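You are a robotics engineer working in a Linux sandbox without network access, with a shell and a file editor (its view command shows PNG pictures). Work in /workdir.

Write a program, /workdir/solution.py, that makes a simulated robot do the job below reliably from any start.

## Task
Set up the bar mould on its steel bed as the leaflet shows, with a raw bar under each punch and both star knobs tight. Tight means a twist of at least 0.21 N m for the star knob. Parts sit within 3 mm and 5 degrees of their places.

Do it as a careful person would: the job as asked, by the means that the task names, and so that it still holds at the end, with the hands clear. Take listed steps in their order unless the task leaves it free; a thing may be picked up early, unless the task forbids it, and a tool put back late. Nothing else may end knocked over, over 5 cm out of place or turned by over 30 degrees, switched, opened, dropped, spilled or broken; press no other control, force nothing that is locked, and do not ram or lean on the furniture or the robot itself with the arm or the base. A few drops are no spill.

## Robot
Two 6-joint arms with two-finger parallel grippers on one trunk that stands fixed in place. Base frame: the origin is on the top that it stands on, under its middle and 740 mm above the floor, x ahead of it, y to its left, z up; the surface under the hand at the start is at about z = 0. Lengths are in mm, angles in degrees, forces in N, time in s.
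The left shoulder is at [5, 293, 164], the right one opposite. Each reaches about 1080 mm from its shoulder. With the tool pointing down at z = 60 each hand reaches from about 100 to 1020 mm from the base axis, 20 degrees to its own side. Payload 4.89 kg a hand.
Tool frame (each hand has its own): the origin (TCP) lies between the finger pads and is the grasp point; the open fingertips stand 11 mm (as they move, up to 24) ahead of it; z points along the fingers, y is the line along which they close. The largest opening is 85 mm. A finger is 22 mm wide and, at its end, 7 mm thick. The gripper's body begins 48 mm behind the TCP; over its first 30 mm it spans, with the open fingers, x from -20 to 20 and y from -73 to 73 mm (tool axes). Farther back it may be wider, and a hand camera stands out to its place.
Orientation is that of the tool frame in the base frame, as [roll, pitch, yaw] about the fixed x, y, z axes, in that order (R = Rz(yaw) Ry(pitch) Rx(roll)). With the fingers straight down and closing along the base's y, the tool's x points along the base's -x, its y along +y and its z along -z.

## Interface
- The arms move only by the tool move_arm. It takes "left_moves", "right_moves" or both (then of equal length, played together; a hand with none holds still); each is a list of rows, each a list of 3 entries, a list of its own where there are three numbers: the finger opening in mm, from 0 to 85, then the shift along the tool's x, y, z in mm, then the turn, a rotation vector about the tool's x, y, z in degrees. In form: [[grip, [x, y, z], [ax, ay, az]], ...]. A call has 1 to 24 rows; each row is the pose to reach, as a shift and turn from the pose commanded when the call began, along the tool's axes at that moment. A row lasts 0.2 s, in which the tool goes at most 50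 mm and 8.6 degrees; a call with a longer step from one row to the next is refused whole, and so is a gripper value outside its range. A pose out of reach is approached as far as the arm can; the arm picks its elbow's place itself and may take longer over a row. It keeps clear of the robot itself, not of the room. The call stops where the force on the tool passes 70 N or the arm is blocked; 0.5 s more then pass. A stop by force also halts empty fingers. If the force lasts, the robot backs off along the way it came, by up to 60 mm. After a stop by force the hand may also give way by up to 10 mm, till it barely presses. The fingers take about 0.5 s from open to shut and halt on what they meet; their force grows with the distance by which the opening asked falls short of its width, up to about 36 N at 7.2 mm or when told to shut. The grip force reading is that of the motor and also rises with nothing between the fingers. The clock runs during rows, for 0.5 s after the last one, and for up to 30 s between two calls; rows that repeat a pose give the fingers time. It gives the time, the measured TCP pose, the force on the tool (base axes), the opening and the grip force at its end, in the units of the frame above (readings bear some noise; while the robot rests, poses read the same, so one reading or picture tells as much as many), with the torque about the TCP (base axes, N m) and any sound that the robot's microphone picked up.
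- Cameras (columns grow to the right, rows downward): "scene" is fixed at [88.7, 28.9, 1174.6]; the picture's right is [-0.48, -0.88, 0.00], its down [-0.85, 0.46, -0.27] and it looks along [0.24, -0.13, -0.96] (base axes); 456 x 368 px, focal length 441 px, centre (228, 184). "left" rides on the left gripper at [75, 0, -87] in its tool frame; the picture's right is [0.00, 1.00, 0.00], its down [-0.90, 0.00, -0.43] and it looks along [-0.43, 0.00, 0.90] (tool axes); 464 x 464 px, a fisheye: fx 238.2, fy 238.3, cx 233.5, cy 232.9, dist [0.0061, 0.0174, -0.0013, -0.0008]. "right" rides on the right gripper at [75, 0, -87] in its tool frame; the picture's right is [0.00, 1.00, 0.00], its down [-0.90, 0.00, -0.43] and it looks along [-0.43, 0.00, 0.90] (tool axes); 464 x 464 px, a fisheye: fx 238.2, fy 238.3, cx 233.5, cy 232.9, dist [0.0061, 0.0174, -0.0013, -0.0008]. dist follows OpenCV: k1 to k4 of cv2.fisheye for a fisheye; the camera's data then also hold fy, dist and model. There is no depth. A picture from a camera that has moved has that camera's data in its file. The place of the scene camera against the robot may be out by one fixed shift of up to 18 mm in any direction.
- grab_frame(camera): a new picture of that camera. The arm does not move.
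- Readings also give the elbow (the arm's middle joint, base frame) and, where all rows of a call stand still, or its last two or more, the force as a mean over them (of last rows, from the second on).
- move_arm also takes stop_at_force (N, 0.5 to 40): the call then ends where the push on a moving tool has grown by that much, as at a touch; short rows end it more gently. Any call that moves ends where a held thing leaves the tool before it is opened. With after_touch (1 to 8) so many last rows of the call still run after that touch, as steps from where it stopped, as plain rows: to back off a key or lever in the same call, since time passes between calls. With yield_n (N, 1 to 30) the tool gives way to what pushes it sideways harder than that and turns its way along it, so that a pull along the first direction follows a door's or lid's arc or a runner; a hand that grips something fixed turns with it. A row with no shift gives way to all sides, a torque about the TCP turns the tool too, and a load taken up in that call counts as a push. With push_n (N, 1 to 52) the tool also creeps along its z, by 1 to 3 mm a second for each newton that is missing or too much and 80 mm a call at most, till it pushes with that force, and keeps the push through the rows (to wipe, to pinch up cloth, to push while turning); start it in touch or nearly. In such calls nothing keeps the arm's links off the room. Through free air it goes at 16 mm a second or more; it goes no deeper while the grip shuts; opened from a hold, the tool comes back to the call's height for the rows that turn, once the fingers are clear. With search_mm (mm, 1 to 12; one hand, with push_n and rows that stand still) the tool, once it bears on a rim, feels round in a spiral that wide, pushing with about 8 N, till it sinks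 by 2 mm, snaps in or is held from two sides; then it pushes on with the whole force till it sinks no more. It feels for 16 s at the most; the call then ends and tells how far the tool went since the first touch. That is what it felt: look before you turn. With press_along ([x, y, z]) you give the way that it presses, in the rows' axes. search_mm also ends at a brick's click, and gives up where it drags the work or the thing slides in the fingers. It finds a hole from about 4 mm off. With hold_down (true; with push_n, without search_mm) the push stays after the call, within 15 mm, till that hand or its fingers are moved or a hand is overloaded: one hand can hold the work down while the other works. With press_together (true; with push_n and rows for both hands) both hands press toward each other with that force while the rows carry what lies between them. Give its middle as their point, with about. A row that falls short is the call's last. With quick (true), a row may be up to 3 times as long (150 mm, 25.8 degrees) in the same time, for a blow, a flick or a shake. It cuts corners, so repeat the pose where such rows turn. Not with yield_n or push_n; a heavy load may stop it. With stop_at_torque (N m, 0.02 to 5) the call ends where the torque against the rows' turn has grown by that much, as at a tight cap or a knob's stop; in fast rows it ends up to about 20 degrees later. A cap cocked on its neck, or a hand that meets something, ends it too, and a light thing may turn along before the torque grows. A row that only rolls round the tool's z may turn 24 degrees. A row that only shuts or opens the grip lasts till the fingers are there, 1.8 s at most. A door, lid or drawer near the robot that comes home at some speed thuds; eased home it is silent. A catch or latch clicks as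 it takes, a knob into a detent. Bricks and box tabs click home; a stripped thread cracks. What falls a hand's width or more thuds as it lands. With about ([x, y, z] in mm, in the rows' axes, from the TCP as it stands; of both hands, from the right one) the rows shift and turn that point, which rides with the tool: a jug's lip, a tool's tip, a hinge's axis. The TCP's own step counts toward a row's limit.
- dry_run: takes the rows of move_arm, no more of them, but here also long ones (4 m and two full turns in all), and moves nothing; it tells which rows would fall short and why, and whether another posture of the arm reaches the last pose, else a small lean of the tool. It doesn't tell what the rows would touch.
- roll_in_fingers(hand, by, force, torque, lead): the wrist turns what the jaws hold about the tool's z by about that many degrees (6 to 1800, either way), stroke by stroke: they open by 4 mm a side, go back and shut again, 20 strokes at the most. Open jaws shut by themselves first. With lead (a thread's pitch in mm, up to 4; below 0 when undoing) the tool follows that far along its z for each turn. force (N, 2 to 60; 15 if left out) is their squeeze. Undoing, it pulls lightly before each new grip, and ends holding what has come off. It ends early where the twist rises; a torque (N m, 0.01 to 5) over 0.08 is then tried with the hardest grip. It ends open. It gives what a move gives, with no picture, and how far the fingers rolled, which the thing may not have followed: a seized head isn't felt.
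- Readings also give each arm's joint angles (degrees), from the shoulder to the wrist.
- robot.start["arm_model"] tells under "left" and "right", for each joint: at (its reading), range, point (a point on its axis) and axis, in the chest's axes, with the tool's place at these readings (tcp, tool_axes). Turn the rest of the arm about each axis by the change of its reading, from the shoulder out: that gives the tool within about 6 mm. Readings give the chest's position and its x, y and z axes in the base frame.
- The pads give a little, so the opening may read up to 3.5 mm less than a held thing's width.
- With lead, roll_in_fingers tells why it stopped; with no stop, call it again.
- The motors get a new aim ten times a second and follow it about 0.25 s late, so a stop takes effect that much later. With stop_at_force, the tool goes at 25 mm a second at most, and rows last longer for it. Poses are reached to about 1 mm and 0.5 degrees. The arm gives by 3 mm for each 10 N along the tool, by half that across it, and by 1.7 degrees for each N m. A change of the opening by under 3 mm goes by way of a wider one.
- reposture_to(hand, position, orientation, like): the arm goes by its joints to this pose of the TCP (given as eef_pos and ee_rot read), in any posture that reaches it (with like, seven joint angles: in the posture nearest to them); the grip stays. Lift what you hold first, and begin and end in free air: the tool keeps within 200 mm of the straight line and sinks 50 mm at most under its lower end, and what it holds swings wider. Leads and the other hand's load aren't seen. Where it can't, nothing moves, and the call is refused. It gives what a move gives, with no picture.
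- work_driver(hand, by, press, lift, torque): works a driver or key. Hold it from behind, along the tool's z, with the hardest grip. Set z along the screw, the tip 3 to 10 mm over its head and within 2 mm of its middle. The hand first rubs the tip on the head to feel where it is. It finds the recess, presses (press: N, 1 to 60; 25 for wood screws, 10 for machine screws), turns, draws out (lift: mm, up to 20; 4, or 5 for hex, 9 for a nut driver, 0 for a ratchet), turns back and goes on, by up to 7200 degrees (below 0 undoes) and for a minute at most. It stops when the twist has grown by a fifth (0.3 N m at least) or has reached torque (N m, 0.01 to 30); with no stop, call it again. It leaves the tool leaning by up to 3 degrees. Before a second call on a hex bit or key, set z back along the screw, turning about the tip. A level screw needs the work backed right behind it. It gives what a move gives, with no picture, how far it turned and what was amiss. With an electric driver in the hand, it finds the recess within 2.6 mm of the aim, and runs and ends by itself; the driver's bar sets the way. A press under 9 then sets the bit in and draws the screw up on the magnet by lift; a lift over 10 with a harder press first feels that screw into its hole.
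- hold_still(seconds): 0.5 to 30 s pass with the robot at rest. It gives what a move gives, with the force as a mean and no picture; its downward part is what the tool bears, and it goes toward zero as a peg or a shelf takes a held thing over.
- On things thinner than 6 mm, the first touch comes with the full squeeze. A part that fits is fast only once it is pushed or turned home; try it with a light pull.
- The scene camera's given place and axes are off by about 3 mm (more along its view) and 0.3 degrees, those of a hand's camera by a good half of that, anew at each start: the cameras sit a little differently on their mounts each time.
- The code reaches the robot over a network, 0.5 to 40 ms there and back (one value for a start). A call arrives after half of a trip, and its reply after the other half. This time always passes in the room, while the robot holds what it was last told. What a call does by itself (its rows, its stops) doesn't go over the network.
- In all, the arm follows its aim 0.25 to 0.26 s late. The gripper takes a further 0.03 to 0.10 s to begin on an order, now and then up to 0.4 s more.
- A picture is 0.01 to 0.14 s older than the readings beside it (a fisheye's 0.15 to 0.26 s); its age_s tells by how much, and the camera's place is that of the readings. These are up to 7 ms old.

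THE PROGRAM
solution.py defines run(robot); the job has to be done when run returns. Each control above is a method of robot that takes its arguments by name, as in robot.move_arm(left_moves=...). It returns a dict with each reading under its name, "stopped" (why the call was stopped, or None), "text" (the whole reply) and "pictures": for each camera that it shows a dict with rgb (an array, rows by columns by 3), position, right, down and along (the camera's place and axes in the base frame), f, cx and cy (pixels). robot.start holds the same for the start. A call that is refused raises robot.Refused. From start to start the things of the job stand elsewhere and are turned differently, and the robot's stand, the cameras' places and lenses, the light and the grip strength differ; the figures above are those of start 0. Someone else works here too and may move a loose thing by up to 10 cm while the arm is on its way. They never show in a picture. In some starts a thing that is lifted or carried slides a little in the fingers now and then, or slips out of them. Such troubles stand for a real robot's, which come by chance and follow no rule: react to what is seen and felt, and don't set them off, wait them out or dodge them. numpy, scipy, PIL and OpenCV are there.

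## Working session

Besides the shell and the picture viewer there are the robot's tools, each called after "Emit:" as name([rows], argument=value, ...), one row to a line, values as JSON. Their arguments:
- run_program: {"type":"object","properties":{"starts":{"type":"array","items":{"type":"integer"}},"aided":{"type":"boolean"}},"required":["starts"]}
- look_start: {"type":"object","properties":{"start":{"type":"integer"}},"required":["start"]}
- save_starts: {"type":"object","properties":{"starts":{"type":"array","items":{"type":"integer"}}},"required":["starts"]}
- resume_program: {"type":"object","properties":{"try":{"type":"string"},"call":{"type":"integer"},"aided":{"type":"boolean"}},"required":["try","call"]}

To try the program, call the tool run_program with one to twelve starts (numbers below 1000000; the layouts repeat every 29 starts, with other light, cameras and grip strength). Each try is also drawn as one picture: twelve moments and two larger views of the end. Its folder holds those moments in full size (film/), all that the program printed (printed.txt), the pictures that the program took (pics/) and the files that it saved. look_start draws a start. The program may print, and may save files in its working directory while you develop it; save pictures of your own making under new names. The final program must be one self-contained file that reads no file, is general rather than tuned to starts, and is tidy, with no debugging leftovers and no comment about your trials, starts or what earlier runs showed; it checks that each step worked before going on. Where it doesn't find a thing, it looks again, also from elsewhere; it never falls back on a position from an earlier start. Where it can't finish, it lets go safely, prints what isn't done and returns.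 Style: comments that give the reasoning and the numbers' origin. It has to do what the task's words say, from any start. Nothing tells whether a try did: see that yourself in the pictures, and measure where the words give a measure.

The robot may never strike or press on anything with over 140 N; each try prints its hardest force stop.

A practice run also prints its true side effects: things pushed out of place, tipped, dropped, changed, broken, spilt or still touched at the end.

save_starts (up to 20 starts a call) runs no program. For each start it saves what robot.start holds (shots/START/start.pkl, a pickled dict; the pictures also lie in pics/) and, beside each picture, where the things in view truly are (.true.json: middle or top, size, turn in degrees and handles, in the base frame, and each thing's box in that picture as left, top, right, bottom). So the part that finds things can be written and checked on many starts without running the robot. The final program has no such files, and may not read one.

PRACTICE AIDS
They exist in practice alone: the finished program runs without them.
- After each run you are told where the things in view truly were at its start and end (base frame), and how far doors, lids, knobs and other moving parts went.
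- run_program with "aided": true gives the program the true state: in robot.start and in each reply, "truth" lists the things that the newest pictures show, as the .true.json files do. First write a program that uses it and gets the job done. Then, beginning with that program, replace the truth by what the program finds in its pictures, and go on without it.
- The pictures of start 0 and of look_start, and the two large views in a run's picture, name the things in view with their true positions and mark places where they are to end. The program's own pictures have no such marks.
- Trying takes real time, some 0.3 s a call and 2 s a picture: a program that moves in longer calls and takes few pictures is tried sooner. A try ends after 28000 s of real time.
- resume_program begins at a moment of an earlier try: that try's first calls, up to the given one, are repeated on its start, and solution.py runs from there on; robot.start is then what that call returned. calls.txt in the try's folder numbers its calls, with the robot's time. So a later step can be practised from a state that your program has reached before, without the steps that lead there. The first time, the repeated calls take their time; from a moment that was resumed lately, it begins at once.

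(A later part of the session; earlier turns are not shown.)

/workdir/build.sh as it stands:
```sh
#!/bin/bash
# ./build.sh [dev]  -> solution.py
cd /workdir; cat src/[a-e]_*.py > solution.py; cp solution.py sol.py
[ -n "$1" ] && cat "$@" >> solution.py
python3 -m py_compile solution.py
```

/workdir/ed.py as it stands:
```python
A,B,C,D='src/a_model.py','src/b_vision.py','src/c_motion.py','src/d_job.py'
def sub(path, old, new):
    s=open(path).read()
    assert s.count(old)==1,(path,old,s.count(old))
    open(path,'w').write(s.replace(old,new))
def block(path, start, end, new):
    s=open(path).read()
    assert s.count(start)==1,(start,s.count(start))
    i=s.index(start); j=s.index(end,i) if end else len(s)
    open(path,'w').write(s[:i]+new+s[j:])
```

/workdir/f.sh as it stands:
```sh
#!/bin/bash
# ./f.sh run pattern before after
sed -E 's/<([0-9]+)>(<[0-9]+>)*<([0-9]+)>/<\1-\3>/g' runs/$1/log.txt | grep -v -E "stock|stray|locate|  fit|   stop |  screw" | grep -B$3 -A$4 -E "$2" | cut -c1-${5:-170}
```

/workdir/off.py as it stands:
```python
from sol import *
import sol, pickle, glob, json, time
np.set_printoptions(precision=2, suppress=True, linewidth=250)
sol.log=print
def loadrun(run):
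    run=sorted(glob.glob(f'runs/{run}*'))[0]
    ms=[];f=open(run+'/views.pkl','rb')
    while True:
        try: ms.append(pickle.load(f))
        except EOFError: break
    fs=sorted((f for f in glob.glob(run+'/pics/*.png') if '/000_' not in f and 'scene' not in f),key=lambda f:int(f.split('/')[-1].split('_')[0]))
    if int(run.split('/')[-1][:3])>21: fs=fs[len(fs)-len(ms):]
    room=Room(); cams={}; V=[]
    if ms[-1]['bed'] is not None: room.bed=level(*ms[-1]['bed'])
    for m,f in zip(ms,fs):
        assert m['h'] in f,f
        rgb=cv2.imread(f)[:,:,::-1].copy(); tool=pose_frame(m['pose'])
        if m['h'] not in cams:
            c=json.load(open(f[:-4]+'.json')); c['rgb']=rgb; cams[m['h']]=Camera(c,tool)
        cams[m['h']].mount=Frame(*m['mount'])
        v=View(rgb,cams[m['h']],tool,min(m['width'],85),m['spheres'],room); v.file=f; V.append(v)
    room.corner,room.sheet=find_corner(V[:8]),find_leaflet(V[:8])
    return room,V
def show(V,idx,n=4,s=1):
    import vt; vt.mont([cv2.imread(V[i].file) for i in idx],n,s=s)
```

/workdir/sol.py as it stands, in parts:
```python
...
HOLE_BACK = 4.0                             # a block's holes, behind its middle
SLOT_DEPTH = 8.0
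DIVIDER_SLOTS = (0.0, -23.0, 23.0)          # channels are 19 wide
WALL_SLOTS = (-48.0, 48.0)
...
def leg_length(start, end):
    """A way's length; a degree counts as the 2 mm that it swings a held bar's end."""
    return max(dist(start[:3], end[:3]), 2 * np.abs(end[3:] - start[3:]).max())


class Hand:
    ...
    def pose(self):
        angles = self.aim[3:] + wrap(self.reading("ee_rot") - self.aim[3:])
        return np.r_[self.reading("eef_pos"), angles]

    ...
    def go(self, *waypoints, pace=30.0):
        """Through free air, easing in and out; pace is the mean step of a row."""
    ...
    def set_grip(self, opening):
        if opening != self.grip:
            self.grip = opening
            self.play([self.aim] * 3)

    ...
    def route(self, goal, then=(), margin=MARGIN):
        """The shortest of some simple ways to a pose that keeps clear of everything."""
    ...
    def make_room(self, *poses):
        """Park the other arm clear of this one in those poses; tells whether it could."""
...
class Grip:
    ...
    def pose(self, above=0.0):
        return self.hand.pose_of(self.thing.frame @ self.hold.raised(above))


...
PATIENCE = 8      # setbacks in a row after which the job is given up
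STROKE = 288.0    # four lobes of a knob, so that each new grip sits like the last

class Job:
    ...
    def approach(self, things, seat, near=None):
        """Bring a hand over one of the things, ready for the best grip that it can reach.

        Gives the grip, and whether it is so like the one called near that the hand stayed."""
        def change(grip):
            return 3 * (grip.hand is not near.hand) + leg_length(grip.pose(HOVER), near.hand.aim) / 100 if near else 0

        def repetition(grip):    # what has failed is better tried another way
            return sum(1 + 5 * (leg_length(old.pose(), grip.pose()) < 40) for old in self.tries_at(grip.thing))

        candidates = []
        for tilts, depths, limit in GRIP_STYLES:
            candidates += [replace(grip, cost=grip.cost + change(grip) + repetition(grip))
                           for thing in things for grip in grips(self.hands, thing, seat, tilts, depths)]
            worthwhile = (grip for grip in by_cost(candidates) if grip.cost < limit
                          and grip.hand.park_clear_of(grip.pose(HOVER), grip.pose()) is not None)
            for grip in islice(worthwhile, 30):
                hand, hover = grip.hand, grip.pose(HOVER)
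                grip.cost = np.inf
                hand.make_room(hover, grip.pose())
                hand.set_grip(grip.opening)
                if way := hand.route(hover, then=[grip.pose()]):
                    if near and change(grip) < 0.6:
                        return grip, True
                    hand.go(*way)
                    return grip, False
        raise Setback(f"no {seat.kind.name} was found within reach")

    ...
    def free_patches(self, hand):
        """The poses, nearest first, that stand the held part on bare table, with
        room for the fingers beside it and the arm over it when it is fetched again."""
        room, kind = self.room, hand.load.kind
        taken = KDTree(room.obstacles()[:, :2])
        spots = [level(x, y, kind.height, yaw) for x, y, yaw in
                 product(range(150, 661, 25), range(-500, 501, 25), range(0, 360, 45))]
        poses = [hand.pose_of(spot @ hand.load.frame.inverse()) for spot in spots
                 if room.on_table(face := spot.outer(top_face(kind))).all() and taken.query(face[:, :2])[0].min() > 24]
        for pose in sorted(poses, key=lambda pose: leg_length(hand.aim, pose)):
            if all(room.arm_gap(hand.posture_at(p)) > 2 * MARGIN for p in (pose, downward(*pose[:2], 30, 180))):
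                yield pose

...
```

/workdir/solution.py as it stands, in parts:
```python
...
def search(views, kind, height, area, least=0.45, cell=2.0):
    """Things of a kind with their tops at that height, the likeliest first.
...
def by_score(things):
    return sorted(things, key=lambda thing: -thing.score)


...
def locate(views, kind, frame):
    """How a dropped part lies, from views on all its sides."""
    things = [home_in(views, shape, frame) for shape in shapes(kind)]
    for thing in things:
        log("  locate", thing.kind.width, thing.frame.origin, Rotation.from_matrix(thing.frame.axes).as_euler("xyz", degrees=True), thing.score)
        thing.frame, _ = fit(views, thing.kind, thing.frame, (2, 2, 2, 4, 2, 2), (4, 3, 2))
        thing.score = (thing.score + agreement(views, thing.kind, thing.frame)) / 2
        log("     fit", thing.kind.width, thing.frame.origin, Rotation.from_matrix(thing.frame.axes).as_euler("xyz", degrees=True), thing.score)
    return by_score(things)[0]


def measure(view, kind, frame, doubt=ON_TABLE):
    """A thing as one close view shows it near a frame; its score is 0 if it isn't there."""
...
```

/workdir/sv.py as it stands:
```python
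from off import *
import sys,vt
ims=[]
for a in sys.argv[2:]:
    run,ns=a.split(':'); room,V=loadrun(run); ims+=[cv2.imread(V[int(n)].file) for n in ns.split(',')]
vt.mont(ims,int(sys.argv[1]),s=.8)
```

View /workdir/v/m.png

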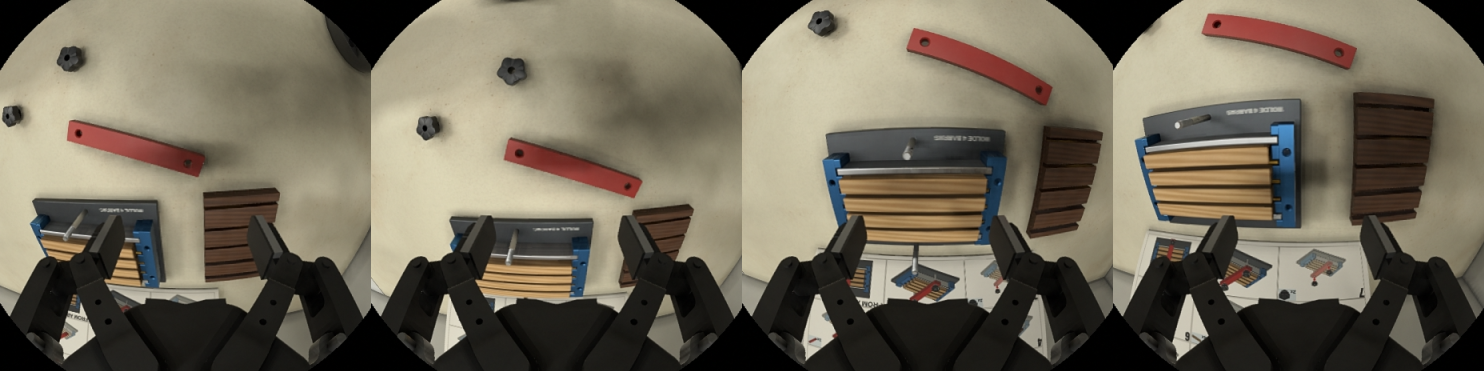

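```bash
cd /workdir && cat > e.py <<'E'
from ed import *
sub(B,'''    return by_score(things)[0]


def measure''','''    return max(things, key=lambda thing: thing.score + 0.2 * thing.frame.axes[2, 2])    # in doubt, it lies level


def measure''')
E
python3 e.py && cat > final.py <<'E'
import glob,re,ast
s=''.join(open(f).read() for f in sorted(glob.glob('src/[a-e]_*.py')))
s=''.join(l for l in s.splitlines(True) if not re.match(r'\s*log\(',l))
t=ast.parse(s); open('solution.py','w').write(s)
assert not re.search(r'(?<![.\w])log\(',s)
print(len(s.splitlines()),'lines; long:',[(i+1,len(l)) for i,l in enumerate(s.splitlines()) if len(l)>120])
names=set(re.findall(r'def (\w+)|^class (\w+)',s,re.M)); names={a or b for a,b in names}|set(re.findall(r'\b[A-Z][A-Z_]{2,}\b',s))|{a.asname or a.name for n in ast.walk(t) if isinstance(n,(ast.Import,ast.ImportFrom)) for a in n.names}
print('unused:',[n for n in names if len(re.findall(r'\b'+n+r'\b',s))<2])
E
python3 final.py; ./build.sh dev.py
```

```text
1776 lines; long: [(415, 122), (663, 123), (1046, 134), (1336, 123), (1351, 124), (1441, 126), (1453, 124), (1663, 123)]
unused: ['INTER_CUBIC', '__matmul__', 'MORPH_CLOSE', 'BORDER_CONSTANT', 'SLOT_DEPTH', 'INTER_LINEAR', 'run']
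```

Emit:
run_program(starts=[49,51,56,58,59,62,64,65])

```text
start 49: the program ran to its end; ended at 1341 s after 969 calls; force stops 0; side effects: none; picture: runs/037_start49/film.png
truly, at the start (base frame, mm): steel mould bed middle [408.0, -88.0, 41.0], turned -92.0 degrees; slotted end block middle [210.0, 159.0, 15.0], turned 51.0 degrees; slotted end block middle [337.0, 360.0, 15.0], turned -91.0 degrees; brass divider middle [318.0, 138.0, 23.0], turned -90.0 degrees; brass divider middle [356.0, 137.0, 23.0], turned -90.0 degrees; brass divider middle [394.0, 137.0, 23.0], turned -90.0 degrees; thick side wall middle [432.0, 137.0, 23.0], turned -90.0 degrees; thick side wall middle [470.0, 136.0, 23.0], turned -90.0 degrees; raw paste bar middle [48.0, -129.0, 6.0], turned 45.0 degrees; wooden punch middle [396.0, -319.0, 16.0], turned -98.0 degrees; raw paste bar middle [224.0, -204.0, 6.0], turned 116.0 degrees; wooden punch middle [448.0, -338.0, 16.0], turned -89.0 degrees; raw paste bar middle [288.0, -463.0, 6.0], turned 26.0 degrees; wooden punch middle [502.0, -333.0, 16.0], turned -90.0 degrees; raw paste bar middle [342.0, -319.0, 6.0], turned -94.0 degrees; wooden punch middle [539.0, -305.0, 16.0], turned -90.0 degrees
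truly, at the end (base frame, mm): steel mould bed middle [408.0, -89.0, 41.0], turned -92.0 degrees; slotted end block middle [405.0, -184.0, 29.0], turned -92.0 degrees; slotted end block middle [411.0, 7.0, 29.0], turned 88.0 degrees; brass divider middle [385.0, -87.0, 29.0], turned -92.0 degrees; brass divider middle [430.0, -89.0, 29.0], turned -92.0 degrees; brass divider middle [408.0, -89.0, 29.0], turned -92.0 degrees; thick side wall middle [360.0, -88.0, 29.0], turned -92.0 degrees; thick side wall middle [455.0, -91.0, 29.0], turned -92.0 degrees; raw paste bar middle [443.0, -91.0, 20.0], turned 88.0 degrees; wooden punch middle [397.0, -87.0, 42.0], turned -92.0 degrees; raw paste bar middle [397.0, -89.0, 20.0], turned 88.0 degrees; wooden punch middle [419.0, -90.0, 42.0], turned -92.0 degrees; raw paste bar middle [374.0, -88.0, 20.0], turned 88.0 degrees; wooden punch middle [373.0, -87.0, 42.0], turned -92.0 degrees; raw paste bar middle [419.0, -89.0, 20.0], turned -92.0 degrees; wooden punch middle [442.0, -89.0, 42.0], turned -92.0 degrees
Setback: the side wall slipped out of the fingers
Setback: the side wall is not where it was seen
Setback: the fingers met something beside the punch
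The mould is set up and both knobs are tight.

start 51: the program ran to its end; ended at 1926 s after 1532 calls; force stops 0; side effects: none; picture: runs/037_start51/film.png
truly, at the start (base frame, mm): steel mould bed middle [435.0, -34.0, 41.0], turned 100.0 degrees; slotted end block middle [226.0, 74.0, 15.0], turned 3.0 degrees; slotted end block middle [232.0, 233.0, 15.0], turned 0.0 degrees; brass divider middle [312.0, 218.0, 23.0], turned -93.0 degrees; brass divider middle [350.0, 216.0, 23.0], turned -93.0 degrees; brass divider middle [388.0, 214.0, 23.0], turned -93.0 degrees; thick side wall middle [82.0, 166.0, 15.0], turned -41.0 degrees; thick side wall middle [464.0, 209.0, 23.0], turned -93.0 degrees; raw paste bar middle [78.0, -93.0, 6.0], turned 92.0 degrees; wooden punch middle [394.0, -281.0, 16.0], turned -93.0 degrees; raw paste bar middle [204.0, -291.0, 6.0], turned 80.0 degrees; wooden punch middle [445.0, -310.0, 16.0], turned -85.0 degrees; raw paste bar middle [265.0, -311.0, 6.0], turned -98.0 degrees; wooden punch middle [503.0, -268.0, 16.0], turned -92.0 degrees; raw paste bar middle [345.0, -329.0, 6.0], turned -82.0 degrees; wooden punch middle [539.0, -305.0, 16.0], turned -90.0 degrees
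truly, at the end (base frame, mm): steel mould bed middle [435.0, -34.0, 41.0], turned 100.0 degrees; slotted end block middle [419.0, 60.0, 29.0], turned 100.0 degrees; slotted end block middle [452.0, -128.0, 29.0], turned -80.0 degrees; brass divider middle [435.0, -33.0, 29.0], turned -80.0 degrees; brass divider middle [413.0, -39.0, 29.0], turned -80.0 degrees; thick side wall middle [389.0, -43.0, 29.0], turned -80.0 degrees; thick side wall middle [482.0, -25.0, 29.0], turned -80.0 degrees; wooden punch middle [424.0, -35.0, 42.0], turned -80.0 degrees; wooden punch middle [447.0, -32.0, 42.0], turned -80.0 degrees; wooden punch middle [401.0, -39.0, 42.0], turned -80.0 degrees; wooden punch middle [469.0, -28.0, 42.0], turned -80.0 degrees; red clamp bar middle [435.0, -34.0, 65.0], turned -80.0 degrees; star knob middle [361.0, -47.0, 83.0], turned -61.0 degrees; star knob middle [150.0, -326.0, 11.0], turned 136.0 degrees
Setback: the end block slipped out of the fingers
Setback: the star knob needs another grip
Setback: no steady grip was found on the star knob
Setback: the star knob needs another grip
Setback: the star knob needs another grip
Setback: no star knob was found within reach
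Setback: no steady grip was found on the star knob
Setback: no steady grip was found on the star knob
Setback: the star knob needs another grip
Not done: fitting star knob
Not done: tightening the star knobs.

start 56: the program ran to its end; ended at 1141 s after 865 calls; force stops 0; side effects: none; picture: runs/037_start56/film.png
truly, at the start (base frame, mm): steel mould bed middle [433.0, -52.0, 41.0], turned -106.0 degrees; slotted end block middle [99.0, 108.0, 15.0], turned 12.0 degrees; slotted end block middle [209.0, -77.0, 15.0], turned -20.0 degrees; brass divider middle [362.0, 207.0, 23.0], turned -76.0 degrees; brass divider middle [399.0, 216.0, 23.0], turned -76.0 degrees; brass divider middle [436.0, 226.0, 23.0], turned -76.0 degrees; thick side wall middle [473.0, 235.0, 23.0], turned -76.0 degrees; thick side wall middle [510.0, 244.0, 23.0], turned -76.0 degrees; raw paste bar middle [246.0, -342.0, 6.0], turned -100.0 degrees; wooden punch middle [379.0, -353.0, 16.0], turned 88.0 degrees; raw paste bar middle [135.0, -227.0, 6.0], turned 99.0 degrees; wooden punch middle [431.0, -395.0, 16.0], turned -100.0 degrees; raw paste bar middle [299.0, -305.0, 6.0], turned -90.0 degrees; wooden punch middle [494.0, -289.0, 16.0], turned -87.0 degrees; raw paste bar middle [338.0, -284.0, 6.0], turned -85.0 degrees; wooden punch middle [614.0, -391.0, 16.0], turned -136.0 degrees
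truly, at the end (base frame, mm): steel mould bed middle [433.0, -52.0, 41.0], turned -106.0 degrees; slotted end block middle [407.0, -143.0, 29.0], turned -106.0 degrees; slotted end block middle [459.0, 40.0, 29.0], turned 74.0 degrees; brass divider middle [411.0, -46.0, 29.0], turned -106.0 degrees; brass divider middle [433.0, -52.0, 29.0], turned -106.0 degrees; brass divider middle [455.0, -58.0, 29.0], turned -106.0 degrees; thick side wall middle [479.0, -64.0, 29.0], turned -106.0 degrees; thick side wall middle [388.0, -38.0, 29.0], turned -106.0 degrees; wooden punch middle [422.0, -50.0, 42.0], turned 74.0 degrees; wooden punch middle [444.0, -55.0, 42.0], turned -106.0 degrees; wooden punch middle [466.0, -62.0, 42.0], turned -106.0 degrees; wooden punch middle [400.0, -43.0, 42.0], turned -106.0 degrees; red clamp bar middle [433.0, -53.0, 64.0], turned 74.0 degrees; star knob middle [505.0, -72.0, 83.0], turned -17.0 degrees; star knob middle [361.0, -32.0, 82.0], turned -98.0 degrees
Setback: the punch slipped out of the fingers
The mould is set up and both knobs are tight.

start 58: the program ran to its end; ended at 1022 s after 744 calls; force stops 0; side effects: none; picture: runs/037_start58/film.png
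truly, at the start (base frame, mm): steel mould bed middle [419.0, -41.0, 41.0], turned -88.0 degrees; slotted end block middle [113.0, 47.0, 15.0], turned 30.0 degrees; slotted end block middle [225.0, 243.0, 15.0], turned -15.0 degrees; brass divider middle [384.0, 241.0, 23.0], turned -94.0 degrees; brass divider middle [422.0, 238.0, 23.0], turned -94.0 degrees; brass divider middle [460.0, 236.0, 23.0], turned -94.0 degrees; thick side wall middle [498.0, 233.0, 23.0], turned -94.0 degrees; thick side wall middle [536.0, 231.0, 23.0], turned -94.0 degrees; raw paste bar middle [142.0, -272.0, 6.0], turned -31.0 degrees; wooden punch middle [402.0, -298.0, 16.0], turned -89.0 degrees; raw paste bar middle [253.0, -312.0, 6.0], turned 88.0 degrees; wooden punch middle [436.0, -284.0, 16.0], turned -90.0 degrees; raw paste bar middle [310.0, -279.0, 6.0], turned 87.0 degrees; wooden punch middle [505.0, -259.0, 16.0], turned -97.0 degrees; raw paste bar middle [357.0, -258.0, 6.0], turned 91.0 degrees; wooden punch middle [674.0, -352.0, 16.0], turned 42.0 degrees
truly, at the end (base frame, mm): steel mould bed middle [419.0, -41.0, 41.0], turned -88.0 degrees; slotted end block middle [423.0, -136.0, 29.0], turned -88.0 degrees; slotted end block middle [415.0, 54.0, 29.0], turned 92.0 degrees; brass divider middle [419.0, -41.0, 29.0], turned -88.0 degrees; brass divider middle [442.0, -40.0, 29.0], turned -88.0 degrees; brass divider middle [397.0, -42.0, 29.0], turned -88.0 degrees; thick side wall middle [466.0, -39.0, 29.0], turned -88.0 degrees; thick side wall middle [372.0, -42.0, 29.0], turned -88.0 degrees; wooden punch middle [385.0, -42.0, 42.0], turned -88.0 degrees; wooden punch middle [453.0, -39.0, 42.0], turned -88.0 degrees; wooden punch middle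 [431.0, -41.0, 42.0], turned -88.0 degrees; wooden punch middle [408.0, -41.0, 42.0], turned 92.0 degrees; red clamp bar middle [420.0, -41.0, 65.0], turned 92.0 degrees; star knob middle [344.0, -44.0, 82.0], turned 12.0 degrees; star knob middle [494.0, -38.0, 82.0], turned -19.0 degrees
The mould is set up and both knobs are tight.

start 59: the program ran to its end; ended at 1153 s after 853 calls; force stops 0; side effects: none; picture: runs/037_start59/film.png
truly, at the start (base frame, mm): steel mould bed middle [448.0, -49.0, 41.0], turned -88.0 degrees; slotted end block middle [299.0, -77.0, 15.0], turned -15.0 degrees; slotted end block middle [227.0, 257.0, 15.0], turned -100.0 degrees; brass divider middle [355.0, 217.0, 23.0], turned -86.0 degrees; brass divider middle [393.0, 220.0, 23.0], turned -86.0 degrees; brass divider middle [431.0, 222.0, 23.0], turned -86.0 degrees; thick side wall middle [469.0, 225.0, 23.0], turned -86.0 degrees; thick side wall middle [506.0, 228.0, 23.0], turned -86.0 degrees; raw paste bar middle [201.0, -297.0, 6.0], turned 93.0 degrees; wooden punch middle [388.0, -272.0, 16.0], turned 108.0 degrees; raw paste bar middle [252.0, -314.0, 6.0], turned -98.0 degrees; wooden punch middle [482.0, -302.0, 16.0], turned -80.0 degrees; raw paste bar middle [321.0, -316.0, 6.0], turned -90.0 degrees; wooden punch middle [643.0, -377.0, 16.0], turned -85.0 degrees; raw paste bar middle [64.0, -189.0, 6.0], turned -98.0 degrees; wooden punch middle [538.0, -301.0, 16.0], turned -86.0 degrees
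truly, at the end (base frame, mm): steel mould bed middle [447.0, -50.0, 41.0], turned -87.0 degrees; slotted end block middle [452.0, -145.0, 29.0], turned -87.0 degrees; slotted end block middle [443.0, 45.0, 29.0], turned 93.0 degrees; brass divider middle [470.0, -50.0, 29.0], turned -87.0 degrees; brass divider middle [447.0, -50.0, 29.0], turned -87.0 degrees; brass divider middle [425.0, -51.0, 29.0], turned -87.0 degrees; thick side wall middle [495.0, -48.0, 29.0], turned -87.0 degrees; thick side wall middle [400.0, -51.0, 29.0], turned -87.0 degrees; raw paste bar middle [413.0, -52.0, 20.0], turned 93.0 degrees; wooden punch middle [482.0, -49.0, 42.0], turned 93.0 degrees; raw paste bar middle [481.0, -47.0, 20.0], turned -87.0 degrees; wooden punch middle [436.0, -51.0, 42.0], turned -88.0 degrees; raw paste bar middle [459.0, -51.0, 20.0], turned -87.0 degrees; wooden punch middle [459.0, -50.0, 42.0], turned -87.0 degrees; raw paste bar middle [436.0, -51.0, 20.0], turned -87.0 degrees; wooden punch middle [413.0, -52.0, 42.0], turned -87.0 degrees
Setback: the fingers missed the end block
The mould is set up and both knobs are tight.

start 62: the program ran to its end; ended at 1152 s after 860 calls; force stops 0; side effects: none; picture: runs/037_start62/film.png
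truly, at the start (base frame, mm): steel mould bed middle [423.0, 65.0, 41.0], turned 81.0 degrees; slotted end block middle [126.0, 247.0, 15.0], turned -18.0 degrees; slotted end block middle [109.0, -38.0, 15.0], turned 176.0 degrees; brass divider middle [330.0, 362.0, 23.0], turned -101.0 degrees; brass divider middle [368.0, 355.0, 23.0], turned -101.0 degrees; brass divider middle [405.0, 348.0, 23.0], turned -101.0 degrees; thick side wall middle [567.0, 366.0, 15.0], turned -100.0 degrees; thick side wall middle [480.0, 334.0, 23.0], turned -101.0 degrees; wooden punch middle [397.0, -237.0, 16.0], turned -97.0 degrees; raw paste bar middle [236.0, -183.0, 6.0], turned 76.0 degrees; wooden punch middle [456.0, -210.0, 16.0], turned -91.0 degrees; raw paste bar middle [296.0, -187.0, 6.0], turned -87.0 degrees; wooden punch middle [495.0, -216.0, 16.0], turned -92.0 degrees; raw paste bar middle [344.0, -165.0, 6.0], turned -91.0 degrees; wooden punch middle [534.0, -193.0, 16.0], turned -89.0 degrees; red clamp bar middle [229.0, 80.0, 7.0], turned 20.0 degrees
truly, at the end (base frame, mm): steel mould bed middle [423.0, 65.0, 41.0], turned 81.0 degrees; slotted end block middle [407.0, -29.0, 29.0], turned -99.0 degrees; slotted end block middle [438.0, 159.0, 29.0], turned 81.0 degrees; brass divider middle [423.0, 66.0, 29.0], turned -99.0 degrees; brass divider middle [400.0, 69.0, 29.0], turned -99.0 degrees; brass divider middle [445.0, 62.0, 29.0], turned -99.0 degrees; thick side wall middle [470.0, 59.0, 29.0], turned -99.0 degrees; thick side wall middle [376.0, 74.0, 29.0], turned -99.0 degrees; wooden punch middle [434.0, 64.0, 42.0], turned -99.0 degrees; wooden punch middle [412.0, 68.0, 42.0], turned -99.0 degrees; wooden punch middle [457.0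, 60.0, 42.0], turned -99.0 degrees; wooden punch middle [389.0, 72.0, 42.0], turned -100.0 degrees; red clamp bar middle [423.0, 66.0, 65.0], turned 80.0 degrees; star knob middle [349.0, 77.0, 82.0], turned 147.0 degrees; star knob middle [497.0, 53.0, 82.0], turned -62.0 degrees
Setback: the brass divider slipped out of the fingers
The mould is set up and both knobs are tight.

start 64: the program ran to its end; ended at 1094 s after 823 calls; force stops 0; side effects: none; picture: runs/037_start64/film.png
truly, at the start (base frame, mm): steel mould bed middle [446.0, 32.0, 41.0], turned -93.0 degrees; slotted end block middle [249.0, 241.0, 15.0], turned 31.0 degrees; slotted end block middle [116.0, 293.0, 15.0], turned 81.0 degrees; brass divider middle [348.0, 291.0, 23.0], turned -86.0 degrees; brass divider middle [386.0, 294.0, 23.0], turned -86.0 degrees; brass divider middle [424.0, 296.0, 23.0], turned -86.0 degrees; thick side wall middle [462.0, 299.0, 23.0], turned -86.0 degrees; thick side wall middle [500.0, 301.0, 23.0], turned -86.0 degrees; raw paste bar middle [153.0, -295.0, 6.0], turned 68.0 degrees; wooden punch middle [396.0, -250.0, 16.0], turned -82.0 degrees; raw paste bar middle [232.0, -164.0, 6.0], turned -86.0 degrees; wooden punch middle [443.0, -205.0, 16.0], turned -90.0 degrees; raw paste bar middle [293.0, -239.0, 6.0], turned -93.0 degrees; wooden punch middle [487.0, -227.0, 16.0], turned -97.0 degrees; raw paste bar middle [338.0, -215.0, 6.0], turned -94.0 degrees; wooden punch middle [601.0, -310.0, 16.0], turned 81.0 degrees
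truly, at the end (base frame, mm): steel mould bed middle [445.0, 32.0, 41.0], turned -93.0 degrees; slotted end block middle [451.0, 127.0, 29.0], turned 87.0 degrees; slotted end block middle [440.0, -63.0, 29.0], turned -93.0 degrees; brass divider middle [446.0, 32.0, 29.0], turned -93.0 degrees; brass divider middle [468.0, 30.0, 29.0], turned -93.0 degrees; brass divider middle [423.0, 33.0, 29.0], turned -93.0 degrees; thick side wall middle [493.0, 30.0, 29.0], turned -93.0 degrees; thick side wall middle [398.0, 35.0, 29.0], turned -93.0 degrees; wooden punch middle [411.0, 34.0, 42.0], turned -93.0 degrees; wooden punch middle [457.0, 31.0, 42.0], turned -93.0 degrees; wooden punch middle [434.0, 33.0, 42.0], turned -93.0 degrees; wooden punch middle [480.0, 29.0, 42.0], turned 87.0 degrees; red clamp bar middle [445.0, 31.0, 65.0], turned -93.0 degrees; star knob middle [520.0, 28.0, 83.0], turned -52.0 degrees; star knob middle [370.0, 36.0, 82.0], turned 52.0 degrees
The mould is set up and both knobs are tight.

start 65: the program ran to its end; ended at 1388 s after 1007 calls; force stops 0; side effects: none; picture: runs/037_start65/film.png
truly, at the start (base frame, mm): steel mould bed middle [437.0, 25.0, 41.0], turned -84.0 degrees; slotted end block middle [251.0, 239.0, 15.0], turned -91.0 degrees; slotted end block middle [250.0, 377.0, 15.0], turned -20.0 degrees; brass divider middle [364.0, 316.0, 23.0], turned -73.0 degrees; brass divider middle [400.0, 327.0, 23.0], turned -73.0 degrees; brass divider middle [437.0, 338.0, 23.0], turned -73.0 degrees; thick side wall middle [473.0, 349.0, 23.0], turned -73.0 degrees; thick side wall middle [565.0, 410.0, 15.0], turned -89.0 degrees; raw paste bar middle [216.0, -272.0, 6.0], turned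 -83.0 degrees; wooden punch middle [400.0, -251.0, 16.0], turned -90.0 degrees; raw paste bar middle [306.0, -200.0, 6.0], turned 94.0 degrees; wooden punch middle [449.0, -243.0, 16.0], turned -86.0 degrees; raw paste bar middle [122.0, -284.0, 6.0], turned 57.0 degrees; wooden punch middle [494.0, -331.0, 16.0], turned 92.0 degrees; raw paste bar middle [348.0, -203.0, 6.0], turned -92.0 degrees; wooden punch middle [539.0, -205.0, 16.0], turned -90.0 degrees
truly, at the end (base frame, mm): steel mould bed middle [437.0, 25.0, 41.0], turned -84.0 degrees; slotted end block middle [427.0, 120.0, 29.0], turned 96.0 degrees; slotted end block middle [447.0, -69.0, 29.0], turned -84.0 degrees; brass divider middle [460.0, 27.0, 29.0], turned -84.0 degrees; brass divider middle [437.0, 26.0, 29.0], turned -84.0 degrees; brass divider middle [415.0, 23.0, 29.0], turned -84.0 degrees; thick side wall middle [390.0, 21.0, 29.0], turned -84.0 degrees; thick side wall middle [484.0, 30.0, 29.0], turned -84.0 degrees; wooden punch middle [471.0, 29.0, 42.0], turned -84.0 degrees; wooden punch middle [448.0, 26.0, 42.0], turned -84.0 degrees; wooden punch middle [426.0, 25.0, 42.0], turned 96.0 degrees; wooden punch middle [403.0, 23.0, 42.0], turned -84.0 degrees; red clamp bar middle [437.0, 25.0, 65.0], turned -84.0 degrees; star knob middle [511.0, 33.0, 83.0], turned 44.0 degrees; star knob middle [362.0, 18.0, 82.0], turned 110.0 degrees
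Setback: the raw bar slid in the fingers
Setback: the raw bar slipped out of the fingers
Setback: the raw bar was not seen in the left hand
The mould is set up and both knobs are tight.
```

```bash
cd /workdir && ./f.sh 037_start51 "another grip" 3 3 | grep -E "grip|put down|SETB" | head -12; ./f.sh 037_start51 "no steady" 5 0 | head -6;  ./f.sh 037_start65 "raw bar (slid|slipped|was)" 5 3 | grep -v -E "bed|SEAT"
```

```text
  grip left [ 4.91  3.57 11.49] [ 117.5  -310.5    33.49  180.     15.     63.75] 45 928.90
SETBACK the star knob needs another grip
  put down [ 151.   -318.66   33.    180.     15.     81.  ] [-0.9   0.26  0.   -0.3  -0.1  -0.2 ] [ 0.    0.01 -0.02]
  grip left [-1.87  5.77 11.49] [ 150.53 -318.9    33.49  180.     15.     81.56] 45 1186.80
SETBACK the star knob needs another grip
  put down [ 152.53 -320.04   34.2   180.     15.     63.  ] [-0.03 -0.56 -0.4  -0.2   0.1   0.2 ] [ 0.    0.02 -0.01]
  grip left [ 4.91  3.57 11.49] [ 158.22 -325.68   33.49  180.    -15.    171.52] 45 1351.50
SETBACK the star knob needs another grip
  put down [ 155.95 -325.94   33.    180.    -15.    171.  ] [-0.55  0.44 -0.    0.   -0.1   0.1 ] [ 0.04  0.01 -0.01]
SETBACK no star knob was found within reach
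  grip left [ 6.49  4.71 15.99] [ 152.1  -316.65   37.99  180.    -20.    261.38] 45 1888.90
SETBACK the star knob needs another grip
<128>  sight star knob [ 148.68 -324.59   22.  ] -26.96 [ 1. nan nan nan] 0.96 0.55
   dry left [430.12 299.94 520.02 180.03   0.   179.99] [[149.0, -325.0, 111.0, 180.0, 0.0, 81.0], [149.0, -325.0, 36.0, 180.0, 0.0, 81.0]] left hand would fall short: ro
   dry left [430.12 299.94 520.02 180.03   0.   179.99] [[149.0, -325.0, 111.0, 180.0, -0.0, 45.0], [149.0, -325.0, 36.0, 180.0, -0.0, 45.0]] left hand would fall short: 
   dry left [430.12 299.94 520.02 180.03   0.   179.99] [[149.0, -325.0, 115.0, 180.0, 0.0, 81.0], [149.0, -325.0, 40.0, 180.0, 0.0, 81.0]] left hand would fall short: ro
   dry left [430.12 299.94 520.02 180.03   0.   179.99] [[149.0, -325.0, 115.0, 180.0, -0.0, 45.0], [149.0, -325.0, 40.0, 180.0, -0.0, 45.0]] left hand would fall short: 
SETBACK no steady grip was found on the star knob
  grip left [ 0.    0.   16.92] [ 121.5  -283.99   28.92  180.      0.     57.19] 29 478.80
  closed 16.90 13.7 [ 0.2   0.09  1.08  0.2  -0.   -0.29]
<67>  held [0. 4.] 16.90
<69>  slide [ -7.6 -17.8] 16.70 False
SETBACK the raw bar slid in the fingers
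   SLIP 140 -> [379.  89. 144.] 4.70 stopped in row 10 
SETBACK the raw bar slipped out of the fingers
  FOUND 17 [401.  78.  50.] True
<94>  grip left [45.   -0.   16.92] [394.2  116.94  77.65 195.62  14.87 272.78] 25 632.50
  closed 13.70 2.5 [-1.2   0.06 -0.75 -0.12  0.03 -0.08]
<95>  held [3.4 nan] 12.80
  HANDOVER
<96>  sight raw bar [355.36 -23.01 246.39] 3.77 [0.   0.   0.   0.33] 0.03 0.11
SETBACK the raw bar was not seen in the left hand
  put down [ 325.   -105.08   28.52  180.      0.    270.  ] [ 0.6   0.38 -4.22  0.    0.1  -0.1 ] [ 0.    0.03 -0.05]
  FOUND 17 [422.  97.  56.] True
```

```bash
cd /workdir && cat > e.py <<'E'
from ed import *
sub(D,'''                hand.make_room(hover, grip.pose())
                hand.set_grip(grip.opening)
                if way := hand.route(hover, then=[grip.pose()]):
                    if near and change(grip) < 0.6:
                        return grip, True
                    hand.go(*way)
                    return grip, False
''','''                stays = near and change(grip) < 0.6
                if not stays:
                    hand.make_room(hover, grip.pose())
                hand.set_grip(grip.opening)
                if way := hand.route(hover, then=[grip.pose()]):
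                    if not stays:
                        hand.go(*way)
                    return grip, stays
''')
sub(D,'''        for pose in sorted(poses, key=lambda pose: leg_length(hand.aim, pose)):
''','''        for pose in sorted(poses, key=lambda p: leg_length(hand.aim, p) + 3 * dist(p[:2], np.clip(p[:2], *HANDY))):
''')
sub(D,'''        """The poses, nearest first, that stand''','''        """The poses, handiest first, that stand''')
sub(D,'''STROKE = 288.0 ''','''HANDY = (200, -220), (540, 220)    # corners of the area that both hands reach with ease
STROKE = 288.0 ''')
sub(A,'SLOT_DEPTH = 8.0\n','')
E
python3 e.py;  ./f.sh 037_start65 "raw bar was" 0 40 | grep -E "FOUND|grip|closed|put|probe|SE|HAND|held" | cut -c1-130 | head -24; python3 sv.py 5 037_start65:69,94,95,96,116
```

```text
SETBACK the raw bar was not seen in the left hand
  put down [ 325.   -105.08   28.52  180.      0.    270.  ] [ 0.6   0.38 -4.22  0.    0.1  -0.1 ] [ 0.    0.03 -0.05]
  FOUND 17 [422.  97.  56.] True
SEAT raw bar 789.00 607 77
<121>  grip left [60.   -0.   16.92] [418.3  157.24  70.77 204.79  -0.62 266.83] 35 797.40
  closed 18.70 19.6 [-0.1   0.06  1.13  0.21  0.02 -0.13]
<122>  held [0.6 nan] 17.90
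  put down [310.05 175.    29.99 180.     0.   180.  ] [ 0.05 -0.6   1.91  0.   -0.2   0.4 ] [-0.01 -0.01  0.01]
  grip left [15.   -0.   16.92] [264.98 173.56  28.92 180.    -0.   179.57] 29 824.70
  closed 16.90 13.6 [ 0.62 -0.56  0.58  0.3   0.2  -0.17]
<124>  held [-0.2  1.4] 16.90
  probe 0.26
  probe -0.34
SEAT punch 860.90 662 82
  grip right [15.   -0.   13.39] [ 448.54 -228.47   45.39  180.     -0.    273.7 ] 30 872.30
  closed 18.10 34.6 [-0.34  0.37 -0.29  0.2   0.   -0.1 ]
<129>  held [-0.2 -0. ] 18.10
  probe -0.34
  probe -0.34
SEAT punch 906.20 699 85
  grip right [15.   -0.   13.39] [ 493.88 -316.2    45.39  180.     -0.    272.07] 30 912.00
  closed 17.40 34.9 [-0.18  0.3  -0.39 -0.3  -0.2  -0.07]
<134>  held [ 0.2 -0. ] 17.40
```

View /workdir/v/m.png

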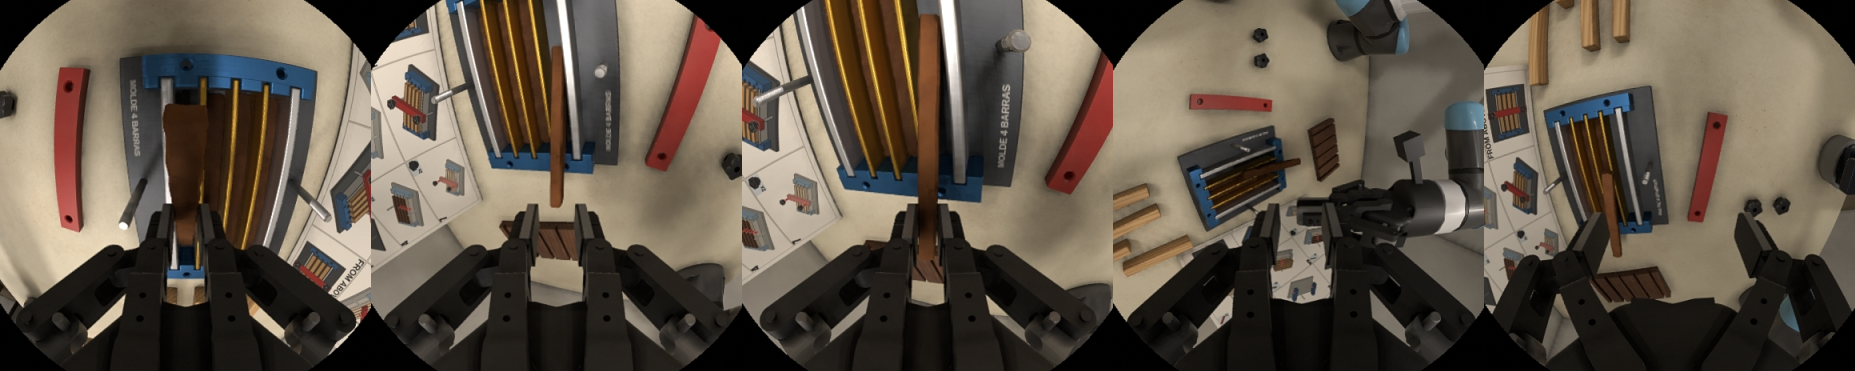

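```bash
cd /workdir && wc -l src/*.py && cat src/a_model.py
```

```text
  234 src/a_model.py
  526 src/b_vision.py
  375 src/c_motion.py
  669 src/d_job.py
 1804 total
"""Set up the four-bar mould on its steel bed, in the order of the leaflet.

The leaflet's steps: two end blocks on the bed's pins, slots inward; three
dividers and two side walls in the slots; a raw bar in each channel; a punch on
each bar; the clamp bar over the studs; both star knobs screwed tight.

Everything is found with the hand cameras, whose mounts are first calibrated on
the bed. Each part is looked at just before it is gripped, in the fingers just
before it is fitted, and in its seat afterwards. Units: mm, degrees, N, N m.
"""
from copy import copy
from dataclasses import dataclass, replace
from functools import cache, cached_property
from itertools import islice, product
from math import dist

import cv2
import numpy as np
from scipy.ndimage import gaussian_filter1d
from scipy.optimize import least_squares
from scipy.signal import find_peaks
from scipy.spatial import KDTree
from scipy.spatial.distance import cdist
from scipy.spatial.transform import Rotation

UP = np.array([0.0, 0.0, 1.0])


# ------------------------------------------------------------------ the kit

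@dataclass(frozen=True)
class Kind:
    """A sort of thing. Its own x runs along its length, its z upward."""
    name: str
    length: float
    width: float
    height: float
    colour: str
    bite: float = 0.0    # how far the fingertips reach below its top
    count: int = 1


# Sizes are those of the kit. A bite leaves the fingertips 2 mm or more over
# whatever is beside the part: the table, the rack or the mould's plates.
BED = Kind("steel bed", 230, 180, 14, "dark")
RACK = Kind("rack", 190, 110, 20, "walnut")
BLOCK = Kind("end block", 128, 24, 30, "blue", bite=20, count=2)
DIVIDER = Kind("brass divider", 180, 4, 30, "brass", bite=14, count=3)
WALL = Kind("side wall", 180, 8, 30, "steel", bite=14, count=2)
RAW = Kind("raw bar", 162, 17, 12, "paste", bite=7.5, count=4)
PUNCH = Kind("punch", 165, 18, 32, "wood", bite=11, count=4)
CLAMP = Kind("clamp bar", 186, 28, 14, "red", bite=11)
KNOB = Kind("star knob", 33, 33, 22, "dark", bite=14, count=2)
PLATES = (DIVIDER, WALL)
PARTS = (BLOCK, *PLATES, RAW, PUNCH, CLAMP, KNOB)
# The shape that a long part shows when it has fallen on its side.
FALLEN = {kind: replace(kind, width=kind.height, height=kind.width, bite=min(kind.width - 0.8, 11))
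          for kind in PARTS if kind is not KNOB}
TOPPLED = FALLEN | {fallen: kind for kind, fallen in FALLEN.items()}

PIN_X, PIN_Y, PIN_TOP = 99.5, 34.0, 30.0    # the bed's pins, from its middle
STUD_Y, STUD_TOP, PITCH = 76.0, 82.0, 1.25  # its two M8 studs
HOLE_BACK = 4.0                             # a block's holes, behind its middle
DIVIDER_SLOTS = (0.0, -23.0, 23.0)          # channels are 19 wide
WALL_SLOTS = (-48.0, 48.0)
CHANNELS = (-11.5, 11.5, -34.5, 34.5)
RACK_FLOOR = 8.0                            # plates stand this high in the rack
LOBE_AT, LOBE_RADIUS = 10.0, 7.0            # the five round lobes of a knob

# The leaflet is an A3 sheet that leans back on a stand.
SHEET_WIDTH, SHEET_LENGTH, SHEET_LEAN = 424.0, 305.0, 58.0
TABLE_WIDTH = 1200.0


def wrap(angle, period=360.0):
    return (angle + period / 2) % period - period / 2


def turn_z(angle):
    return Rotation.from_euler("z", angle, degrees=True).as_matrix()


def turn_by(vector):
    return Rotation.from_rotvec(vector, degrees=True).as_matrix()


def spread(low, high, step):
    """Even samples from low to high, both included, at most step apart."""
    return np.linspace(low, high, int(np.ceil(abs(high - low) / step)) + 1)


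def lattice(xs, ys, zs):
    return np.array(list(product(xs, ys, zs)), float)


@cache
def top_face(kind):
    points = lattice(spread(-kind.length / 2, kind.length / 2, 6), spread(-kind.width / 2, kind.width / 2, 6), [0])
    if kind is KNOB:
        points *= np.minimum(1, (LOBE_AT + LOBE_RADIUS) / (np.linalg.norm(points, axis=1, keepdims=True) + 1e-6))
    return points


@dataclass(frozen=True, eq=False)
class Frame:
    """A place and three axes (columns), as seen from an outer frame."""
    origin: np.ndarray
    axes: np.ndarray

    def outer(self, points):
        return np.asarray(points) @ self.axes.T + self.origin

    def inner(self, points):
        return (np.asarray(points) - self.origin) @ self.axes

    def __matmul__(self, other):
        return Frame(self.outer(other.origin), self.axes @ other.axes)

    def inverse(self):
        return Frame(-self.origin @ self.axes, self.axes.T)

    def nudged(self, change):
        """Shifted along and turned about its own axes by six numbers."""
        return self @ Frame(np.asarray(change[:3], float), turn_by(change[3:]))

    def raised(self, height):
        return Frame(self.origin + height * UP, self.axes)

    @property
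    def yaw(self):
        return np.degrees(np.arctan2(self.axes[1, 0], self.axes[0, 0]))


def level(x, y, z, yaw=0.0):
    return Frame(np.array([x, y, z], float), turn_z(yaw))


def pose_frame(pose):
    """The frame of a pose: place, roll, pitch and yaw."""
    return Frame(np.array(pose[:3], float), Rotation.from_euler("xyz", pose[3:], degrees=True).as_matrix())


@dataclass(eq=False)
class Thing:
    """A thing in the room; its frame lies in the middle of its top face."""
    kind: Kind
    frame: Frame
    score: float = 1.0
    astray: bool = False       # it has fallen onto something else
    ends: np.ndarray = None    # of a held part: how they showed when it was gripped


def alike(one, other):
    """Whether two sightings show a part lying the same way, within a survey's scatter."""
    turn = one.frame.axes.T @ other.frame.axes
    return (one.kind is other.kind and dist(one.frame.origin, other.frame.origin) < 5
            and turn[2, 2] > 0.99 and (one.kind is KNOB or abs(turn[0, 0]) > 0.997))


# ---------------------------------------------------------------- the robot

OPEN = 85.0
SIDE = {"left": 1, "right": -1}
# The arms' measures, from robot.start["arm_model"].
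HUB = np.array([60.0, 420.0, 164.0])
UPPER_ARM, FOREARM, WRIST_ASIDE, WRIST_AHEAD, WRIST_TO_TCP = 425.0, 392.0, 134.0, 100.0, 242.0


def fingertip(opening):
    """How far the fingertips stand ahead of the TCP: 11 open, 24 nearly shut.

    Each finger swings on a link of 57.5 mm."""
    return np.sqrt(57.5 ** 2 - (opening / 2 - 5.5) ** 2) - 33.0


def as_spheres(*rods):
    """Rods (start, end, radius) as rows of spheres (x, y, z, radius)."""
    return np.vstack([np.linspace([*start, radius], [*end, radius], 2 + int(1.5 * dist(start, end) / radius))
                      for start, end, radius in rods])


MAST = as_spheres(([0, 0, 15], [0, 0, 60], 52), ([45, 0, 100], [-90, 0, 100], 32), ([0, 0, 110], [-165, 0, 770], 22))


def sphere_gap(these, those):
    return (cdist(these[:, :3], those[:, :3]) - these[:, 3:] - those[:, 3]).min()


class Posture:
    """Where an arm's links are for a given tool frame, with its elbow up."""

    def __init__(self, side, tool):
        self.tool, self.hub, self.wrist = tool, HUB * [1, side, 1], tool.outer([0, 0, -WRIST_TO_TCP])
        x, y, _ = self.wrist - self.hub
        swing = np.arctan2(-side * y, x) - np.arcsin(min(WRIST_ASIDE / np.hypot(x, y), 1))
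        ahead = np.array([np.cos(swing), -side * np.sin(swing), 0])
        self.aside = -np.array([np.sin(swing), side * np.cos(swing), 0])
        axis = side * np.cross(self.aside, tool.axes[:, 2])
        self.bend = self.wrist - WRIST_AHEAD * axis / np.linalg.norm(axis)
        self.cuff = self.bend - WRIST_ASIDE * self.aside
        way, span = self.cuff - self.hub, dist(self.cuff, self.hub)
        lean = np.arctan2(way @ ahead, way[2]) - np.arccos(
            min((UPPER_ARM ** 2 + span ** 2 - FOREARM ** 2) / (2 * UPPER_ARM * span), 1))
        self.elbow = self.hub + UPPER_ARM * (np.sin(lean) * ahead + np.cos(lean) * UP)
        self.neutral = 180 - side * np.degrees(swing)    # the heading with the last joint in mid range
        self.twist = wrap(tool.yaw - self.neutral)
        # How far it is from being folded up, stretched out or at the wrist's stop.
        self.leeway = min(span - 125, UPPER_ARM + FOREARM - span, 3 * (172 - abs(self.twist)))

    @cached_property
    def upper(self):
        """Spheres round the arm's foot, shoulder and upper arm."""
        foot, shoulder, elbow = self.hub * [1, 1, 0], self.hub + 138 * self.aside, self.elbow + 138 * self.aside
        return as_spheres((foot, foot + 10 * UP, 76), (foot + 40 * UP, self.hub + 20 * UP, 62),
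                          (self.hub, shoulder + 20 * self.aside, 66), (shoulder, elbow, 54))

    @cached_property
    def middle(self):
        """Spheres round the elbow and the forearm."""
        return as_spheres((self.elbow, self.elbow + 155 * self.aside, 60), (self.elbow, self.cuff, 40))

    @cached_property
    def lower(self):
        """Spheres round the wrist, the gripper and its camera."""
        cap, palm, camera, *knuckles = self.tool.outer(
            [[0, 0, -260], [0, 0, -20], [75, 0, -100], [0, -45, -65], [0, 45, -65]])
        return as_spheres((self.cuff - 10 * self.aside, self.bend, 48), (self.bend, self.wrist, 52),
                          (cap, self.tool.outer([0, 0, -90]), 46), (palm, camera, 26), (*knuckles, 30))

    @cached_property
    def spheres(self):
        return np.vstack([self.upper, self.middle, self.lower])
```

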